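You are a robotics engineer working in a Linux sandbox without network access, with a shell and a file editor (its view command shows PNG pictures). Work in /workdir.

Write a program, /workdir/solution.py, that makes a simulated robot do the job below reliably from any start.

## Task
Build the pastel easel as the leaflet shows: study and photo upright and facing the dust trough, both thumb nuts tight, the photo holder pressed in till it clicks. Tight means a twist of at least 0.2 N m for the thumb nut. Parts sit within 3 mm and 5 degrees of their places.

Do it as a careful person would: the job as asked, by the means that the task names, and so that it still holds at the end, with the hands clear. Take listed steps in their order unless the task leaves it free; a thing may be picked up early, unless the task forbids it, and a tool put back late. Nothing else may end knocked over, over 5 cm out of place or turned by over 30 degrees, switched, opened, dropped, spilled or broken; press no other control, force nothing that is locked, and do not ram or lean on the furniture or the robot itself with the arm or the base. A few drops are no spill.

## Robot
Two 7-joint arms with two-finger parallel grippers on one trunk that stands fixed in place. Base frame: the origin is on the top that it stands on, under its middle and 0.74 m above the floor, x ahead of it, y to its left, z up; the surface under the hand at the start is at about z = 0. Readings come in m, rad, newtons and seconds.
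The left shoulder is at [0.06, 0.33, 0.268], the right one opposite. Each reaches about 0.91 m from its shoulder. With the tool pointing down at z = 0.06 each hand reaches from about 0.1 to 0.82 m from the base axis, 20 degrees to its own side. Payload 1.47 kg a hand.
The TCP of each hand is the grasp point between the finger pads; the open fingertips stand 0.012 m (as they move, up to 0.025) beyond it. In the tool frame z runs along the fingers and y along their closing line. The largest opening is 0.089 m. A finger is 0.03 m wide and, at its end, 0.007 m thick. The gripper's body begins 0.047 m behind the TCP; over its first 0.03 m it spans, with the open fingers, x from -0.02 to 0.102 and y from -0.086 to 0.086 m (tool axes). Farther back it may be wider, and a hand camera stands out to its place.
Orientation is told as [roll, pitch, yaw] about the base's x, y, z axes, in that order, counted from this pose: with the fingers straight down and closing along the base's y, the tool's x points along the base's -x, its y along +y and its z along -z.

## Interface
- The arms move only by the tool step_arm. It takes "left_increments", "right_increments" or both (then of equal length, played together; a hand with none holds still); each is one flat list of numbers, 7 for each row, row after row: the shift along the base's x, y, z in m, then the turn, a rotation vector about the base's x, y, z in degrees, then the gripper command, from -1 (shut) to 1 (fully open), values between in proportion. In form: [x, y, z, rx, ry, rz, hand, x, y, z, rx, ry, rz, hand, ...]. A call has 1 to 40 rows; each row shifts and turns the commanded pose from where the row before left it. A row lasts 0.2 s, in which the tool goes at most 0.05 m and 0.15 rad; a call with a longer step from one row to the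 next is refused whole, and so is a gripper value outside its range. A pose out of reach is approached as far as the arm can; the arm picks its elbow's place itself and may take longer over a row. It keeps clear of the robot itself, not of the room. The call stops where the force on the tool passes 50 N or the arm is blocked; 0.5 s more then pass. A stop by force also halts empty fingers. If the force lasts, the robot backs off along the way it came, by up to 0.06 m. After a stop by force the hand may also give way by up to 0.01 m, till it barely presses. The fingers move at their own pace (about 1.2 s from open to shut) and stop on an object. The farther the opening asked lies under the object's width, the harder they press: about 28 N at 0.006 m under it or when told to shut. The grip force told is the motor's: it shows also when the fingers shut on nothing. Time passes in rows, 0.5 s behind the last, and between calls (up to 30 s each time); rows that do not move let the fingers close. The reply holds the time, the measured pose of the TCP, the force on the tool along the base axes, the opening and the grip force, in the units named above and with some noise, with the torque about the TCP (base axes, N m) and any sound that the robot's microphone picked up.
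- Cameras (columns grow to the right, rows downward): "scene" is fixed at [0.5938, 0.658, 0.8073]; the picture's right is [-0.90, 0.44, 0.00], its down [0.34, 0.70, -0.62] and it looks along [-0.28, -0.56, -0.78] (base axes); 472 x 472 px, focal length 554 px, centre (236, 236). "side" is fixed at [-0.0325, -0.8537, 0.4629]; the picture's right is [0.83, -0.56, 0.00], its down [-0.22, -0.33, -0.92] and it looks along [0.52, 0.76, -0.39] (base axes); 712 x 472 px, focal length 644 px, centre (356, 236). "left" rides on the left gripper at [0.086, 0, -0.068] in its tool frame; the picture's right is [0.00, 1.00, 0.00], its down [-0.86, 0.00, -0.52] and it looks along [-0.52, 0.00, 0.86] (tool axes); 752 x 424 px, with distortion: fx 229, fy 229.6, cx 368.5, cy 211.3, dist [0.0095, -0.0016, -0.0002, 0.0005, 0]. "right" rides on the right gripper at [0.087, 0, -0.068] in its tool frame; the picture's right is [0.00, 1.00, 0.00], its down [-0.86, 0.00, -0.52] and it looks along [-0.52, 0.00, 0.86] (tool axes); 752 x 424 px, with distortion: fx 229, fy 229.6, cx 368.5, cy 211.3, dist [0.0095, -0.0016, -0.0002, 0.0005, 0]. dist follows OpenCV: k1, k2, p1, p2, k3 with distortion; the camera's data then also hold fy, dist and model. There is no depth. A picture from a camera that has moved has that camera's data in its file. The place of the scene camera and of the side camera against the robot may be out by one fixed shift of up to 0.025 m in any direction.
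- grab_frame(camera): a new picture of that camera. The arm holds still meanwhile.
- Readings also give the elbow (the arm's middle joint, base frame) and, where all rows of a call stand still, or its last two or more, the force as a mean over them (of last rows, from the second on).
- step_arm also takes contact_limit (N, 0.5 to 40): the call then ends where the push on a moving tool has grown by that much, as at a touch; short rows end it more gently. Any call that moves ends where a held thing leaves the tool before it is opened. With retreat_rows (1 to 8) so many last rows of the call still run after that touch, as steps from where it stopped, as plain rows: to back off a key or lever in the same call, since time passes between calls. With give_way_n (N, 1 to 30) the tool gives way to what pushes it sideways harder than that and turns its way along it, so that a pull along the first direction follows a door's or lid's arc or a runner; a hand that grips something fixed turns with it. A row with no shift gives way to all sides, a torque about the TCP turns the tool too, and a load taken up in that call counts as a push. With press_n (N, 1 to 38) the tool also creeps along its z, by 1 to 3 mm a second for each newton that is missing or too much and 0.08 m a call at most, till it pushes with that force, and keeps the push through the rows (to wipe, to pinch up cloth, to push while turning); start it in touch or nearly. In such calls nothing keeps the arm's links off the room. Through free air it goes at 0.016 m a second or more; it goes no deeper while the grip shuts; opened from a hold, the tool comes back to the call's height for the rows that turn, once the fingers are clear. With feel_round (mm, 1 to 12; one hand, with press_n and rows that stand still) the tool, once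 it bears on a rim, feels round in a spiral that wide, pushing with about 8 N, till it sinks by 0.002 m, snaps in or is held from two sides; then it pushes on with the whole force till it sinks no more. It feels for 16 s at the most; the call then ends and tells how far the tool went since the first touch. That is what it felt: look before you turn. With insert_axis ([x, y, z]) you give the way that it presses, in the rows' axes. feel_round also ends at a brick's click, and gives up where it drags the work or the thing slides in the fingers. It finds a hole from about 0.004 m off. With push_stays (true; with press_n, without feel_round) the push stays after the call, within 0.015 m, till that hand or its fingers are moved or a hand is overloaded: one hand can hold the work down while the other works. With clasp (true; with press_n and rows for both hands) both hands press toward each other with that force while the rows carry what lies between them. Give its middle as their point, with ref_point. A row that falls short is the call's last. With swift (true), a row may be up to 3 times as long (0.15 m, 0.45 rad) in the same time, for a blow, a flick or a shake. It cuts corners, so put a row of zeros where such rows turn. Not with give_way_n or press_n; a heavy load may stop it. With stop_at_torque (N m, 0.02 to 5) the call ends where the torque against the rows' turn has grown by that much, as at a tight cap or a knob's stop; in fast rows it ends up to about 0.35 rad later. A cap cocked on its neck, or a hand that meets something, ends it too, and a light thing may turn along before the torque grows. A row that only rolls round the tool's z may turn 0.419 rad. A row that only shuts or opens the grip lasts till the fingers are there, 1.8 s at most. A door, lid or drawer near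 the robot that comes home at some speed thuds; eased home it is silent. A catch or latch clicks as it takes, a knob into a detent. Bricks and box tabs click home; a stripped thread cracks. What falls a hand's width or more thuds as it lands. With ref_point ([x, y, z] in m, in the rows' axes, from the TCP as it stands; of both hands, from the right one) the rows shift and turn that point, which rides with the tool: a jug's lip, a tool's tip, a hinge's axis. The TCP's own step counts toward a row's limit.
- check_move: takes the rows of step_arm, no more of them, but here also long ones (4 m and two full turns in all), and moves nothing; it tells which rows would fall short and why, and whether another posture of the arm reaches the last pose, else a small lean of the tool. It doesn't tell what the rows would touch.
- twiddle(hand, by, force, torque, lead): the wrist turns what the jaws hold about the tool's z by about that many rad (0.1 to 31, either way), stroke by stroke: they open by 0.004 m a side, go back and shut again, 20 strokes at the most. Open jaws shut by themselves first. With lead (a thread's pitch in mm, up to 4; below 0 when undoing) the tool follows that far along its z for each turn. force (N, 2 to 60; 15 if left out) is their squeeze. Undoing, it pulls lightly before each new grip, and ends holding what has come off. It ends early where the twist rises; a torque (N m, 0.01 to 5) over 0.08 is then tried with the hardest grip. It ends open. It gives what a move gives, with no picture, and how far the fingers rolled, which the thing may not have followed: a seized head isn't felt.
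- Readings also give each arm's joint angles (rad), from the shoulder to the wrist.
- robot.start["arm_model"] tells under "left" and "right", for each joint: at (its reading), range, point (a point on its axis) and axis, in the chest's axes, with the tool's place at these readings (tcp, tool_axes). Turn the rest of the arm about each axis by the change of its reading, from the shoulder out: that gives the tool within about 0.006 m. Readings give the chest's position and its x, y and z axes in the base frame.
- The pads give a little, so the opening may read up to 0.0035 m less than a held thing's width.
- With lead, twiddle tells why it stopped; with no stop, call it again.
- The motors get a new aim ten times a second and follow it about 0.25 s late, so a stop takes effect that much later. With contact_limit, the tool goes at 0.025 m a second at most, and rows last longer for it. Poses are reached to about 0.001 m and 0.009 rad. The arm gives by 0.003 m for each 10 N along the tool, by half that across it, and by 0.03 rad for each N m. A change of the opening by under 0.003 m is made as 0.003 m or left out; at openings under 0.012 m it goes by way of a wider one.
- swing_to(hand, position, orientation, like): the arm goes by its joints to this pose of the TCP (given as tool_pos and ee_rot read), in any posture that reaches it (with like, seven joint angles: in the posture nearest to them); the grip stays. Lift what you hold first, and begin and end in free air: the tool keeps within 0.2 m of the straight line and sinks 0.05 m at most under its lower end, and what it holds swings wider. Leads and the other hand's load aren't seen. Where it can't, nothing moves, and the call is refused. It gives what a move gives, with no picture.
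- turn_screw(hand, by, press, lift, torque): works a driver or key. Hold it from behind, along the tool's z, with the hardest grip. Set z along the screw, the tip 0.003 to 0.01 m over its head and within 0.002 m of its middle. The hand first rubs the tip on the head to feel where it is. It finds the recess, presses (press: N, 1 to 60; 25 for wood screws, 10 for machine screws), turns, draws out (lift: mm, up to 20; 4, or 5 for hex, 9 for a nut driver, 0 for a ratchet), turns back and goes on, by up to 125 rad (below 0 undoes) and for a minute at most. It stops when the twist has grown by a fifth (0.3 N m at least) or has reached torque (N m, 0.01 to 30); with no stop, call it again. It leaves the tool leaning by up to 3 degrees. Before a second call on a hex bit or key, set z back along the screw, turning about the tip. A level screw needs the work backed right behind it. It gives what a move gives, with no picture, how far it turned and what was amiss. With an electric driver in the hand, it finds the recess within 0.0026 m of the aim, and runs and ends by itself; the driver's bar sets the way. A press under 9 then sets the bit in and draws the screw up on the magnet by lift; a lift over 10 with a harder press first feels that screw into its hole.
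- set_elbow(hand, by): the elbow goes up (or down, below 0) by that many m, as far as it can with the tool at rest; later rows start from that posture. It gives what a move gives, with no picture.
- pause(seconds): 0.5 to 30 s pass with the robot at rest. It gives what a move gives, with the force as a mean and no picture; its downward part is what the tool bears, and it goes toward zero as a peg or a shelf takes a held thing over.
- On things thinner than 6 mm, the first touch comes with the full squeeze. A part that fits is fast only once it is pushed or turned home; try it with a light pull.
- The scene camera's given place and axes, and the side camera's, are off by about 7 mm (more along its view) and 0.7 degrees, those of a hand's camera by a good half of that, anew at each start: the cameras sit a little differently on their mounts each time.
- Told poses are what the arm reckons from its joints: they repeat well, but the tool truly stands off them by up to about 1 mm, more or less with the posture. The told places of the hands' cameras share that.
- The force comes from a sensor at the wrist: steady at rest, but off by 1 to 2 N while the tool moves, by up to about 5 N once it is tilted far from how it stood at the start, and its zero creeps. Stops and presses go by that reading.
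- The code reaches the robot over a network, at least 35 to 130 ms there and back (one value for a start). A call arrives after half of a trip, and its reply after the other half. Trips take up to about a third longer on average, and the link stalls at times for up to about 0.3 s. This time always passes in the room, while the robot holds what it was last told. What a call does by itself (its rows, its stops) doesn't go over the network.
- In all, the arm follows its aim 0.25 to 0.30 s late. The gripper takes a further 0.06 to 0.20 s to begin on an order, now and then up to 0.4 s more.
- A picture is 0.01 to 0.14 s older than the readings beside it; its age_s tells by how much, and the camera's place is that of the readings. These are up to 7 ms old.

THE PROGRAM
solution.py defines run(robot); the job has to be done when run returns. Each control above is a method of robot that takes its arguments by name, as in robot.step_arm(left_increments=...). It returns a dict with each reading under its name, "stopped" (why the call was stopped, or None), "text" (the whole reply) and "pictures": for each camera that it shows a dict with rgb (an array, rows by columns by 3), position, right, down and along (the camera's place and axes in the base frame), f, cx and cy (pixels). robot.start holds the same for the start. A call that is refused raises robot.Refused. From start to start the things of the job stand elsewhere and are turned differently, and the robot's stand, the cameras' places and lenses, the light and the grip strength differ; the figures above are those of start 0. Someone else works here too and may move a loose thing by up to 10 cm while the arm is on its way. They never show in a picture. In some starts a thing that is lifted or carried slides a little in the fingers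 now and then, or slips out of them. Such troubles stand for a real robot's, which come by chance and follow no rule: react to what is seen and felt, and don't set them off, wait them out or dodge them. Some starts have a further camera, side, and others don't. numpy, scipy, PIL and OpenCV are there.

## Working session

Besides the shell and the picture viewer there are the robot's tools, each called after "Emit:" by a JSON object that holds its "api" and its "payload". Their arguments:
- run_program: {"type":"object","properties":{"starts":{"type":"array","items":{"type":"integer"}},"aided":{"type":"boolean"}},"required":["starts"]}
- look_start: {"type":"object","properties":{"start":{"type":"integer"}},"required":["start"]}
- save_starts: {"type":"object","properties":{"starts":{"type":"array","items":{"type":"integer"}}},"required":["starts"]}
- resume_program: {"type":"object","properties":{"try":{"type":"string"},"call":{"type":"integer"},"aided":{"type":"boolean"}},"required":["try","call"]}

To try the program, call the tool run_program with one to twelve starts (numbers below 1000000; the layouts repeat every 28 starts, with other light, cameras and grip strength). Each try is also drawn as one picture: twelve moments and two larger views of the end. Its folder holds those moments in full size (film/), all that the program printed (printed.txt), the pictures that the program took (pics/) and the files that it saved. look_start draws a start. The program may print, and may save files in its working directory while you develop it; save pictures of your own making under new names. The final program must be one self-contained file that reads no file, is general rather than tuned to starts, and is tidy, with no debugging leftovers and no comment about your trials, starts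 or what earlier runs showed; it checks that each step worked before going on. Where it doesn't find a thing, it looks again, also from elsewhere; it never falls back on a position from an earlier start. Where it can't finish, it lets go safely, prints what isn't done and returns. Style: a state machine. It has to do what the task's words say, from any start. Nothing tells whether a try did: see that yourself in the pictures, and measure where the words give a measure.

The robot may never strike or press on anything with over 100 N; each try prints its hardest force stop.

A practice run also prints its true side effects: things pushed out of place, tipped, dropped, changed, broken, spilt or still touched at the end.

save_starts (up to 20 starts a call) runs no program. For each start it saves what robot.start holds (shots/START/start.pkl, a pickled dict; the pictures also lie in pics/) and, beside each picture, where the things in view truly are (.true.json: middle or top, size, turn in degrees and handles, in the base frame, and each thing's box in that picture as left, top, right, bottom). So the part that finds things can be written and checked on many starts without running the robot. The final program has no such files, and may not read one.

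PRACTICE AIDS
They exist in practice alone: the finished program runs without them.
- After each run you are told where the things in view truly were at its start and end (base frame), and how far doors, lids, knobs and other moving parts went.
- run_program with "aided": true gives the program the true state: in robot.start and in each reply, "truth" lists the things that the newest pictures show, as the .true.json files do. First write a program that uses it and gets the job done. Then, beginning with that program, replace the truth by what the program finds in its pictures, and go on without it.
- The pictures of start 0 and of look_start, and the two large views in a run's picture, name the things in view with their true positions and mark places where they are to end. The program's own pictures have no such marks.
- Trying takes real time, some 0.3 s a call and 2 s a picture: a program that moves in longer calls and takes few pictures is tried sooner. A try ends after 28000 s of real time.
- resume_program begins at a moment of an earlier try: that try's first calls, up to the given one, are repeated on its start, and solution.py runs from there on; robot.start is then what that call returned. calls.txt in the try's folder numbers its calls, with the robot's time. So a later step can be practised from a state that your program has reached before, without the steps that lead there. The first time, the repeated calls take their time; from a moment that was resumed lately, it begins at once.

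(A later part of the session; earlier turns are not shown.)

```bash
cd /workdir; cut -c1-330 runs/014_start14/log.txt | head -40; cut -c1-200 runs/014_start15/log.txt | head -24
```

```text
[11] home 110 q [ 0.044 -0.649 -0.284  2.321 -0.171  1.447 -1.391] pred [ 0.05 -0.65 -0.28  2.32 -0.17  1.45 -1.38] miss [0.001 0.005] ["left joints allow a turn about the tool's z of: [2.967, -6.109]"]
[13]   r 0.2 z .32 q [ 0.002 -1.014 -0.194  2.506 -0.162  1.635 -1.339] pred [-0.   -1.01 -0.19  2.51 -0.16  1.63 -1.33] miss [0.001 0.007] ["left joints allow a turn about the tool's z of: [3.491, -6.283]"]
[13]      check ['every row is in reach']
[15]   r 0.2 z 0.2 q [-0.033 -1.077 -0.265  2.869 -0.237  1.344 -1.323] pred [-0.04 -1.08 -0.26  2.87 -0.23  1.34 -1.33] miss [0.001 0.005] ["left joints allow a turn about the tool's z of: [2.793, -4.538]"]
[15]      check ['every row is in reach']
[17]   r 0.2 z 0.12 q [-0.075 -0.984 -0.344  3.065 -0.326  1.059 -1.325] pred [-0.08 -0.98 -0.34  3.07 -0.33  1.06 -1.33] miss [0.001 0.007] ["left joints allow a turn about the tool's z of: [2.443, -4.887]"]
[17]      check ['every row is in reach']
[18]   r 0.2 z 0.07 q [-0.105 -0.794 -0.4    3.149 -0.4    0.789 -1.319] pred [-0.1  -0.79 -0.4   3.15 -0.4   0.79 -1.32] miss [0.001 0.007] ["left joints allow a turn about the tool's z of: [2.269, -3.665]"]
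[18]      check ['every row is in reach']
[20]   r 0.2 z 0.04 q [ 0.017 -0.641 -0.637  3.159 -0.649  0.628 -1.192] pred None miss [0.001 0.005] ["left joints allow a turn about the tool's z of: [2.269, -4.189]"]
[22]   up q [ 0.166 -1.066 -0.29   2.566 -0.251  1.623 -1.218] pred [ 0.21 -1.08 -0.31  2.56 -0.28  1.63 -1.18] miss [0.    0.004] ["left joints allow a turn about the tool's z of: [3.491, -6.283]"]
[24] home 110 q [ 0.241 -0.691 -0.417  2.316 -0.264  1.475 -1.281] pred [ 0.24 -0.69 -0.42  2.32 -0.27  1.47 -1.28] miss [0.001 0.005] ["left joints allow a turn about the tool's z of: [2.967, -6.109]"]
[27]   r 0.17 z .32 q [ 0.152 -1.148 -0.234  2.539 -0.216  1.737 -1.199] pred [ 0.16 -1.15 -0.23  2.54 -0.22  1.74 -1.2 ] miss [0.001 0.005] ["left joints allow a turn about the tool's z of: [3.84, -5.76]"]
[27]      check ['every row is in reach']
[29]   r 0.17 z 0.2 q [ 0.093 -1.281 -0.333  2.916 -0.321  1.494 -1.199] pred [ 0.09 -1.28 -0.33  2.92 -0.32  1.49 -1.2 ] miss [0.    0.005] ["left joints allow a turn about the tool's z of: [1.047, -3.316]"]
[29]      check ['every row is in reach']
[30]   r 0.17 z 0.12 q [ 0.003 -1.251 -0.454  3.131 -0.454  1.262 -1.227] pred [ 0.01 -1.26 -0.46  3.13 -0.46  1.26 -1.22] miss [0.    0.005] ["left joints allow a turn about the tool's z of: [1.222, -4.014]"]
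[30]      check ['every row is in reach']
[32]   r 0.17 z 0.07 q [ 0.365 -1.531 -1.15   3.159 -1.15   1.524 -0.848] pred None miss [0.001 0.005] ["left joints allow a turn about the tool's z of: [1.047, -3.84]"]
[32]      check ['every row is in reach']
[33]   r 0.17 z 0.04 q [ 0.433 -1.988 -1.576  3.161 -1.569  1.991 -0.771] pred None miss [0.002 0.006] ["left joints allow a turn about the tool's z of: [0.0, 0.0]"]
[36]   up q [ 0.932 -1.463 -0.478  2.546 -0.524  1.993 -0.579] pred [ 1.22 -1.6  -0.48  2.51 -0.59  2.15 -0.34] miss [0.002 0.   ] ["left joints allow a turn about the tool's z of: [3.665, -5.585]"]
[38] home 110 q [ 1.121 -1.196 -0.764  2.244 -0.742  1.873 -0.698] pred [ 1.13 -1.2  -0.77  2.24 -0.75  1.88 -0.7 ] miss [0.001 0.006] ["left joints allow a turn about the tool's z of: [2.967, -6.109]"]
[41]   r 0.15 z .32 q [ 0.92  -1.456 -0.398  2.506 -0.449  2.04  -0.559] pred [ 0.91 -1.45 -0.4   2.51 -0.45  2.03 -0.57] miss [0.001 0.006] ["left joints allow a turn about the tool's z of: [4.189, -5.585]"]
[41]      check ["left hand would fall short: row 1 (row 1: the arm would meet the robot's body; short by 0.019 m and 0.0 rad; no clear posture reaches the last pose from here; it does with the tool turned by [-0.244, 0.105, 0.0] rad about the base axes)"]
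[44]   r 0.15 z 0.2 q [-0.581 -1.325  0.147  2.897  0.143  1.567 -1.763] pred [ 0.8  -1.75 -0.61  2.88 -0.66  1.96 -0.58] miss [0.018 0.004] ["left hand out of reach, approached as far as the arm can: row 3 (row 3: the arm would meet the robot's body; short by 0.019 m and 0.0 rad)", "left joints allow a turn about the tool's z o
[44]      check ["left hand would fall short: row 1 (row 1: the arm would meet the robot's body; short by 0.098 m and 0.0 rad; no clear posture reaches the last pose from here; it does with the tool turned by [-0.244, 0.105, 0.0] rad about the base axes)"]
[45]   r 0.15 z 0.12 q [-0.581 -1.326  0.147  2.896  0.143  1.567 -1.763] pred None miss [0.099 0.004] ["left hand out of reach, approached as far as the arm can: row 1 (row 1: the arm would meet the robot's body; short by 0.033 m and 0.0 rad)", "left joints allow a turn about the tool's z of: [0.0, 0.0]"]
[45]      check ["left hand would fall short: row 1 (row 1: the arm would meet the robot's body; short by 0.149 m and 0.0 rad; no clear posture reaches the last pose from here; it does with the tool turned by [-0.244, 0.105, 0.0] rad about the base axes)"]
[46]   r 0.15 z 0.07 q [-0.581 -1.326  0.147  2.896  0.143  1.567 -1.763] pred None miss [0.149 0.004] ["left hand out of reach, approached as far as the arm can: row 1 (row 1: the arm would meet the robot's body; short by 0.037 m and 0.0 rad)", "left joints allow a turn about the tool's z of: [0.0, 0.0]"]
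[46]      check ["left hand would fall short: row 1 (row 1: the arm would meet the robot's body; short by 0.179 m and 0.0 rad; no clear posture reaches the last pose from here; it does with the tool turned by [-0.244, 0.105, 0.0] rad about the base axes)"]
[47]   r 0.15 z 0.04 q [-0.581 -1.326  0.147  2.896  0.143  1.567 -1.763] pred None miss [0.179 0.004] ["left hand out of reach, approached as far as the arm can: row 1 (row 1: the arm would meet the robot's body; short by 0.045 m and 0.0 rad)", "left joints allow a turn about the tool's z of: [0.0, 0.0]"]
[48]   up q [-0.604 -1.218  0.113  2.632  0.108  1.724 -1.766] pred [-0.61 -1.22  0.11  2.63  0.11  1.72 -1.77] miss [0.001 0.   ] ["left joints allow a turn about the tool's z of: [4.014, -2.443]"]
[52] home 200 q [-1.216 -0.794  0.583  2.304  0.401  1.541 -0.447] pred [-1.23 -0.79  0.59  2.3   0.41  1.54 -0.45] miss [0.001 0.004] ["left joints allow a turn about the tool's z of: [4.538, -4.538]"]
[54]   r 0.2 z .32 q [-1.119 -1.117  0.386  2.485  0.349  1.733 -0.536] pred [-1.11 -1.11  0.38  2.49  0.35  1.72 -0.53] miss [0.001 0.003] ["left joints allow a turn about the tool's z of: [5.061, -4.887]"]
[54]      check ['every row is in reach']
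[56]   r 0.2 z 0.2 q [-1.042 -1.222  0.538  2.845  0.503  1.48  -0.543] pred [-1.04 -1.22  0.54  2.85  0.51  1.48 -0.54] miss [0.001 0.003] ["left joints allow a turn about the tool's z of: [4.363, -1.396]"]
[56]      check ['every row is in reach']
[58]   r 0.2 z 0.12 q [-0.965 -1.152  0.716  3.032  0.686  1.237 -0.541] pred [-0.97 -1.15  0.72  3.03  0.7   1.23 -0.54] miss [0.001 0.002] ["left joints allow a turn about the tool's z of: [4.014, -0.175]"]
[58]      check ['every row is in reach']
[11] r0 q [ 0.56  -1.126 -0.286  2.211 -0.291  2.021 -2.175] pred [ 0.57 -1.13 -0.29  2.21 -0.29  2.02 -2.16] miss [0.001 0.009] ["left joints allow a turn about the tool's z of: [2.793, -6.283]"]
[18] r1 q [ 0.712  0.487  0.227  0.878 -0.11   1.787  1.103] pred [ 0.7   0.47  0.25  0.92 -0.11  1.77  1.11] miss [0.001 0.002] ["left joints allow a turn about the tool's z of: [4.363, -2.094]"]
[21] r2 q [ 0.567 -0.654  0.021  2.436  0.283  0.918  0.646] pred [ 0.53 -0.65  0.05  2.44  0.31  0.92  0.62] miss [0.001 0.004] ["left joints allow a turn about the tool's z of: [4.712, -2.967]"]
[24] r3 q [ 0.546 -0.279  0.003  1.773  0.003  1.649  0.428] pred [ 0.56 -0.28 -0.    1.78  0.    1.64  0.43] miss [0.001 0.002] ["left joints allow a turn about the tool's z of: [3.665, -2.793]"]
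[30] r4 q [ 0.897 -0.131  0.037  1.728  0.003  1.548 -2.046] pred [ 0.95 -0.13 -0.01  1.73 -0.    1.54 -2.04] miss [0.    0.006] ["left joints allow a turn about the tool's z of: [1.047, -5.061]"]
[40] r5 q [ 0.531 -0.131  0.049  1.833 -0.234  1.318  2.648] pred [ 0.49 -0.13  0.09  1.83 -0.22  1.32  2.64] miss [0.001 0.005] ["left joints allow a turn about the tool's z of: [5.76, -0.349]"]
[44] r6 q [ 0.552  0.098  0.08   1.506 -0.009  1.536  1.164] pred [ 0.57  0.1   0.06  1.5  -0.01  1.54  1.16] miss [0.001 0.004] ["left joints allow a turn about the tool's z of: [4.189, -1.92]"]
[46] r7 q [ 0.686  0.319  0.115  1.312 -0.038  1.51   1.744] pred [ 0.69  0.32  0.12  1.32 -0.04  1.51  1.74] miss [0.    0.003] ["left joints allow a turn about the tool's z of: [4.887, -1.396]"]
[50] r8 q [ 0.726 -0.562  0.054  2.25   0.093  1.737  1.34 ] pred [ 0.7  -0.56  0.08  2.25  0.1   1.73  1.33] miss [0.001 0.005] ["left joints allow a turn about the tool's z of: [6.109, -2.618]"]
[54] r9 q [ 0.417 -1.037 -0.522  2.328 -0.452  1.77   0.702] pred [ 0.4  -1.04 -0.52  2.34 -0.45  1.76  0.69] miss [0.    0.004] ["left joints allow a turn about the tool's z of: [4.712, -4.712]"]
[60] r10 q [ 2.004 -0.744 -1.176  1.759 -0.679  1.688 -1.534] pred [ 2.   -0.74 -1.17  1.76 -0.68  1.69 -1.53] miss [0.001 0.002] ["left joints allow a turn about the tool's z of: [1.745, -5.061]"]
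[64] r11 q [ 1.407 -1.031 -0.822  2.299 -0.539  1.169 -0.543] pred [ 1.42 -1.04 -0.82  2.29 -0.54  1.18 -0.54] miss [0.001 0.006] ["left joints allow a turn about the tool's z of: [2.967, -4.363]"]
[68] r12 q [ 1.436  0.541 -1.161  1.141  0.499  1.745 -0.026] pred [ 1.46  0.56 -1.21  1.14  0.53  1.75 -0.04] miss [0.001 0.004] ["left joints allow a turn about the tool's z of: [3.142, -3.316]"]
[73] r13 q [ 1.496  0.251 -1.951  1.871  0.239  1.367 -0.689] pred [ 1.53  0.22 -1.97  1.86  0.21  1.37 -0.67] miss [0.001 0.005] ["left joints allow a turn about the tool's z of: [2.443, -4.363]"]
[78] r14 q [ 1.557  1.271 -2.782  2.236  0.6    1.993  0.51 ] pred [ 1.56  1.27 -2.78  2.23  0.6   1.99  0.52] miss [0.001 0.002] ["left joints allow a turn about the tool's z of: [4.363, -3.316]"]
[82] r15 q [ 2.196  1.197 -2.85   2.349  0.293  1.958 -0.545] pred [ 2.19  1.2  -2.85  2.35  0.29  1.96 -0.54] miss [0.001 0.002] ["left joints allow a turn about the tool's z of: [2.967, -5.585]"]
[85] r16 q [ 2.18   0.606 -2.723  2.304  0.234  1.407 -1.649] pred [ 2.43  0.56 -2.91  2.31  0.12  1.38 -1.54] miss [0.001 0.003] ["left joints allow a turn about the tool's z of: [1.571, -5.934]"]
[91] r17 q [ 1.347  0.883 -1.735  1.471  0.546  1.969  1.166] pred [ 1.35  0.88 -1.73  1.47  0.54  1.97  1.17] miss [0.001 0.004] ["left joints allow a turn about the tool's z of: [4.712, -2.269]"]
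[96] r18 q [ 1.497  1.295 -2.475  1.876  0.89   2.265  2.756] pred [ 1.5   1.29 -2.47  1.87  0.89  2.26  2.76] miss [0.001 0.003] ["left joints allow a turn about the tool's z of: [6.283, -0.524]"]
[100] r19 q [ 1.124  1.066 -2.264  2.028  0.782  1.862  2.264] pred [ 1.13  1.06 -2.26  2.03  0.77  1.86  2.26] miss [0.001 0.003] ["left joints allow a turn about the tool's z of: [5.934, -1.222]"]
[110] r20 q [ 1.571 -0.051 -2.274  1.909  0.326  2.063 -1.78 ] pred [ 1.68 -0.04 -2.38  1.91  0.33  2.07 -1.78] miss [0.002 0.003] ["left joints allow a turn about the tool's z of: [1.222, -4.712]"]
[117] r21 q [ 2.     1.218 -2.232  1.574  1.133  2.183  1.883] pred [ 1.94  1.28 -2.29  1.56  1.2   2.26  1.86] miss [0.002 0.003] ["left joints allow a turn about the tool's z of: [5.585, -1.222]"]
[120] r22 q [ 1.525  1.194 -2.042  1.204  1.344  2.124  2.866] pred [ 1.53  1.2  -2.05  1.21  1.35  2.13  2.86] miss [0.001 0.001] ["left joints allow a turn about the tool's z of: [6.109, -0.175]"]
[128] r23 q [ 2.311  0.955 -2.543  2.292  1.293  2.1   -0.852] pred [ 2.34  0.94 -2.55  2.29  1.28  2.08 -0.85] miss [0.001 0.004] ["left joints allow a turn about the tool's z of: [2.269, -3.84]"]
```

```bash
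cd /workdir && sed -n '41,$p' runs/014_start14/log.txt | grep -v "every row is in reach" | sed 's/left joints allow a turn about the tool.s z of//; s/pred \[[^]]*\]/P/; s/left hand would fall short//; s/left hand out of reach, approached as far as the arm can.*//; s/no clear posture reaches the last pose from here//' | cut -c1-200 | grep -v "home\|  up"
```

```text
[60]   r 0.2 z 0.07 q [-0.599 -0.806  0.403  3.15   0.405  0.801 -0.253] P miss [0.002 0.002] [": [3.84, -0.175]"]
[63]   r 0.2 z 0.04 q [ 0.41  -0.965 -1.178  3.098 -1.148  0.984  0.71 ] pred None miss [0.001 0.002] [": [3.84, -2.618]"]
[70]   r 0.17 z .32 q [ 0.532 -1.251 -0.37   2.515 -0.365  1.841  0.66 ] P miss [0.    0.002] [": [5.76, -4.189]"]
[72]   r 0.17 z 0.2 q [ 0.44  -1.426 -0.543  2.885 -0.536  1.648  0.656] P miss [0.    0.002] [": [2.618, -2.618]"]
[74]   r 0.17 z 0.12 q [ 0.312 -1.435 -0.759  3.091 -0.756  1.473  0.627] P miss [0.001 0.002] [": [2.793, -2.793]"]
[75]   r 0.17 z 0.07 q [ 0.368 -1.56  -1.155  3.161 -1.155  1.55   0.735] pred None miss [0.001 0.003] [": [2.618, -2.269]"]
[77]   r 0.17 z 0.04 q [ 0.419 -1.983 -1.581  3.168 -1.571  1.981  0.794] pred None miss [0.002 0.003] [": [0.0, 0.0]"]
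[85]   r 0.15 z .32 q [ 0.873 -1.436 -0.394  2.512 -0.438  2.016  0.967] P miss [0.001 0.002] [": [5.061, -4.014]"]
[86]   r 0.15 z 0.2 q [ 0.756 -1.716 -0.6    2.882 -0.641  1.925  0.948] P miss [0.001 0.002] [": [1.047, -1.047]"]
[88]   r 0.15 z 0.12 q [ 0.48  -1.799 -0.876  3.108 -0.883  1.819  0.801] P miss [0.    0.002] [": [1.222, -1.222]"]
[88]      check [': row 1 (row 1: joint 2, 4 at its end (1 is at the shoulder); short by 0.011 m and 0.0 rad; another posture of the arm reaches the last pose)']
[89]   r 0.15 z 0.07 q [ 0.485 -2.021 -1.19   3.161 -1.178  2.012  0.855] pred None miss [0.015 0.004] ['
[89]      check [': row 1 (row 1: joint 2, 4 at its end (1 is at the shoulder); short by 0.041 m and 0.0 rad; another posture of the arm reaches the last pose)']
[90]   r 0.15 z 0.04 q [ 0.483 -2.011 -1.223  3.159 -1.206  2.011  0.855] pred None miss [0.041 0.011] ['
[99]   r 0.2 z .32 q [ 0.435 -1.117 -0.389  2.484 -0.356  1.735  2.112] P miss [0.001 0.005] [": [5.585, -3.491]"]
[100]   r 0.2 z 0.2 q [ 0.354 -1.22  -0.538  2.841 -0.508  1.482  2.119] P miss [0.001 0.005] [": [5.934, -1.92]"]
[102]   r 0.2 z 0.12 q [ 0.279 -1.155 -0.721  3.03  -0.696  1.243  2.119] P miss [0.001 0.005] [": [5.585, -1.92]"]
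[104]   r 0.2 z 0.07 q [ 0.255 -0.974 -0.883  3.103 -0.866  1.004  2.147] P miss [0.001 0.007] [": [5.585, -1.745]"]
[105]   r 0.2 z 0.04 q [ 0.281 -0.778 -0.997  3.117 -0.977  0.798  2.178] P miss [0.001 0.007] [": [5.411, -1.047]"]
[112]   r 0.17 z .32 q [ 0.41  -1.215 -0.332  2.525 -0.321  1.801  2.133] P miss [0.001 0.004] [": [6.283, -2.618]"]
[114]   r 0.17 z 0.2 q [ 0.326 -1.368 -0.483  2.897 -0.473  1.587  2.129] P miss [0.001 0.003] [": [4.189, -1.047]"]
[116]   r 0.17 z 0.12 q [ 0.209 -1.361 -0.67   3.108 -0.667  1.388  2.107] P miss [0.001 0.002] [": [4.363, -1.222]"]
[117]   r 0.17 z 0.07 q [ 0.363 -1.524 -1.141  3.161 -1.143  1.515  2.299] pred None miss [0.001 0.004] [": [4.189, -0.698]"]
[119]   r 0.17 z 0.04 q [ 0.429 -1.997 -1.58   3.159 -1.566  1.998  2.368] pred None miss [0.003 0.007] [": [0.0, 0.0]"]
[126]   r 0.15 z .32 q [ 0.878 -1.438 -0.394  2.51  -0.44   2.018  2.538] P miss [0.001 0.004] [": [6.283, -2.443]"]
[126]      check [": row 1 (row 1: the arm would meet the robot's body; short by 0.02 m and 0.0 rad; ; it does with the tool turned by [-0.087, 0.244, 0.0] rad about the base axes)"]
[129]   r 0.15 z 0.2 q [-0.541 -1.325  0.124  2.896  0.122  1.566  1.405] P miss [0.02  0.005] ["
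[129]      check [": row 1 (row 1: the arm would meet the robot's body; short by 0.1 m and 0.0 rad; ; it does with the tool turned by [-0.087, 0.244, 0.0] rad about the base axes)"]
[130]   r 0.15 z 0.12 q [-0.539 -1.325  0.124  2.894  0.12   1.567  1.407] pred None miss [0.1   0.005] ["
[130]      check [": row 1 (row 1: the arm would meet the robot's body; short by 0.15 m and 0.0 rad; ; it does with the tool turned by [-0.087, 0.244, 0.0] rad about the base axes)"]
[131]   r 0.15 z 0.07 q [-0.539 -1.325  0.124  2.894  0.12   1.567  1.407] pred None miss [0.15  0.005] ["
[131]      check [": row 1 (row 1: the arm would meet the robot's body; short by 0.18 m and 0.0 rad; ; it does with the tool turned by [-0.087, 0.244, 0.0] rad about the base axes)"]
[132]   r 0.15 z 0.04 q [-0.539 -1.325  0.124  2.894  0.12   1.567  1.407] pred None miss [0.18  0.005] ["
```

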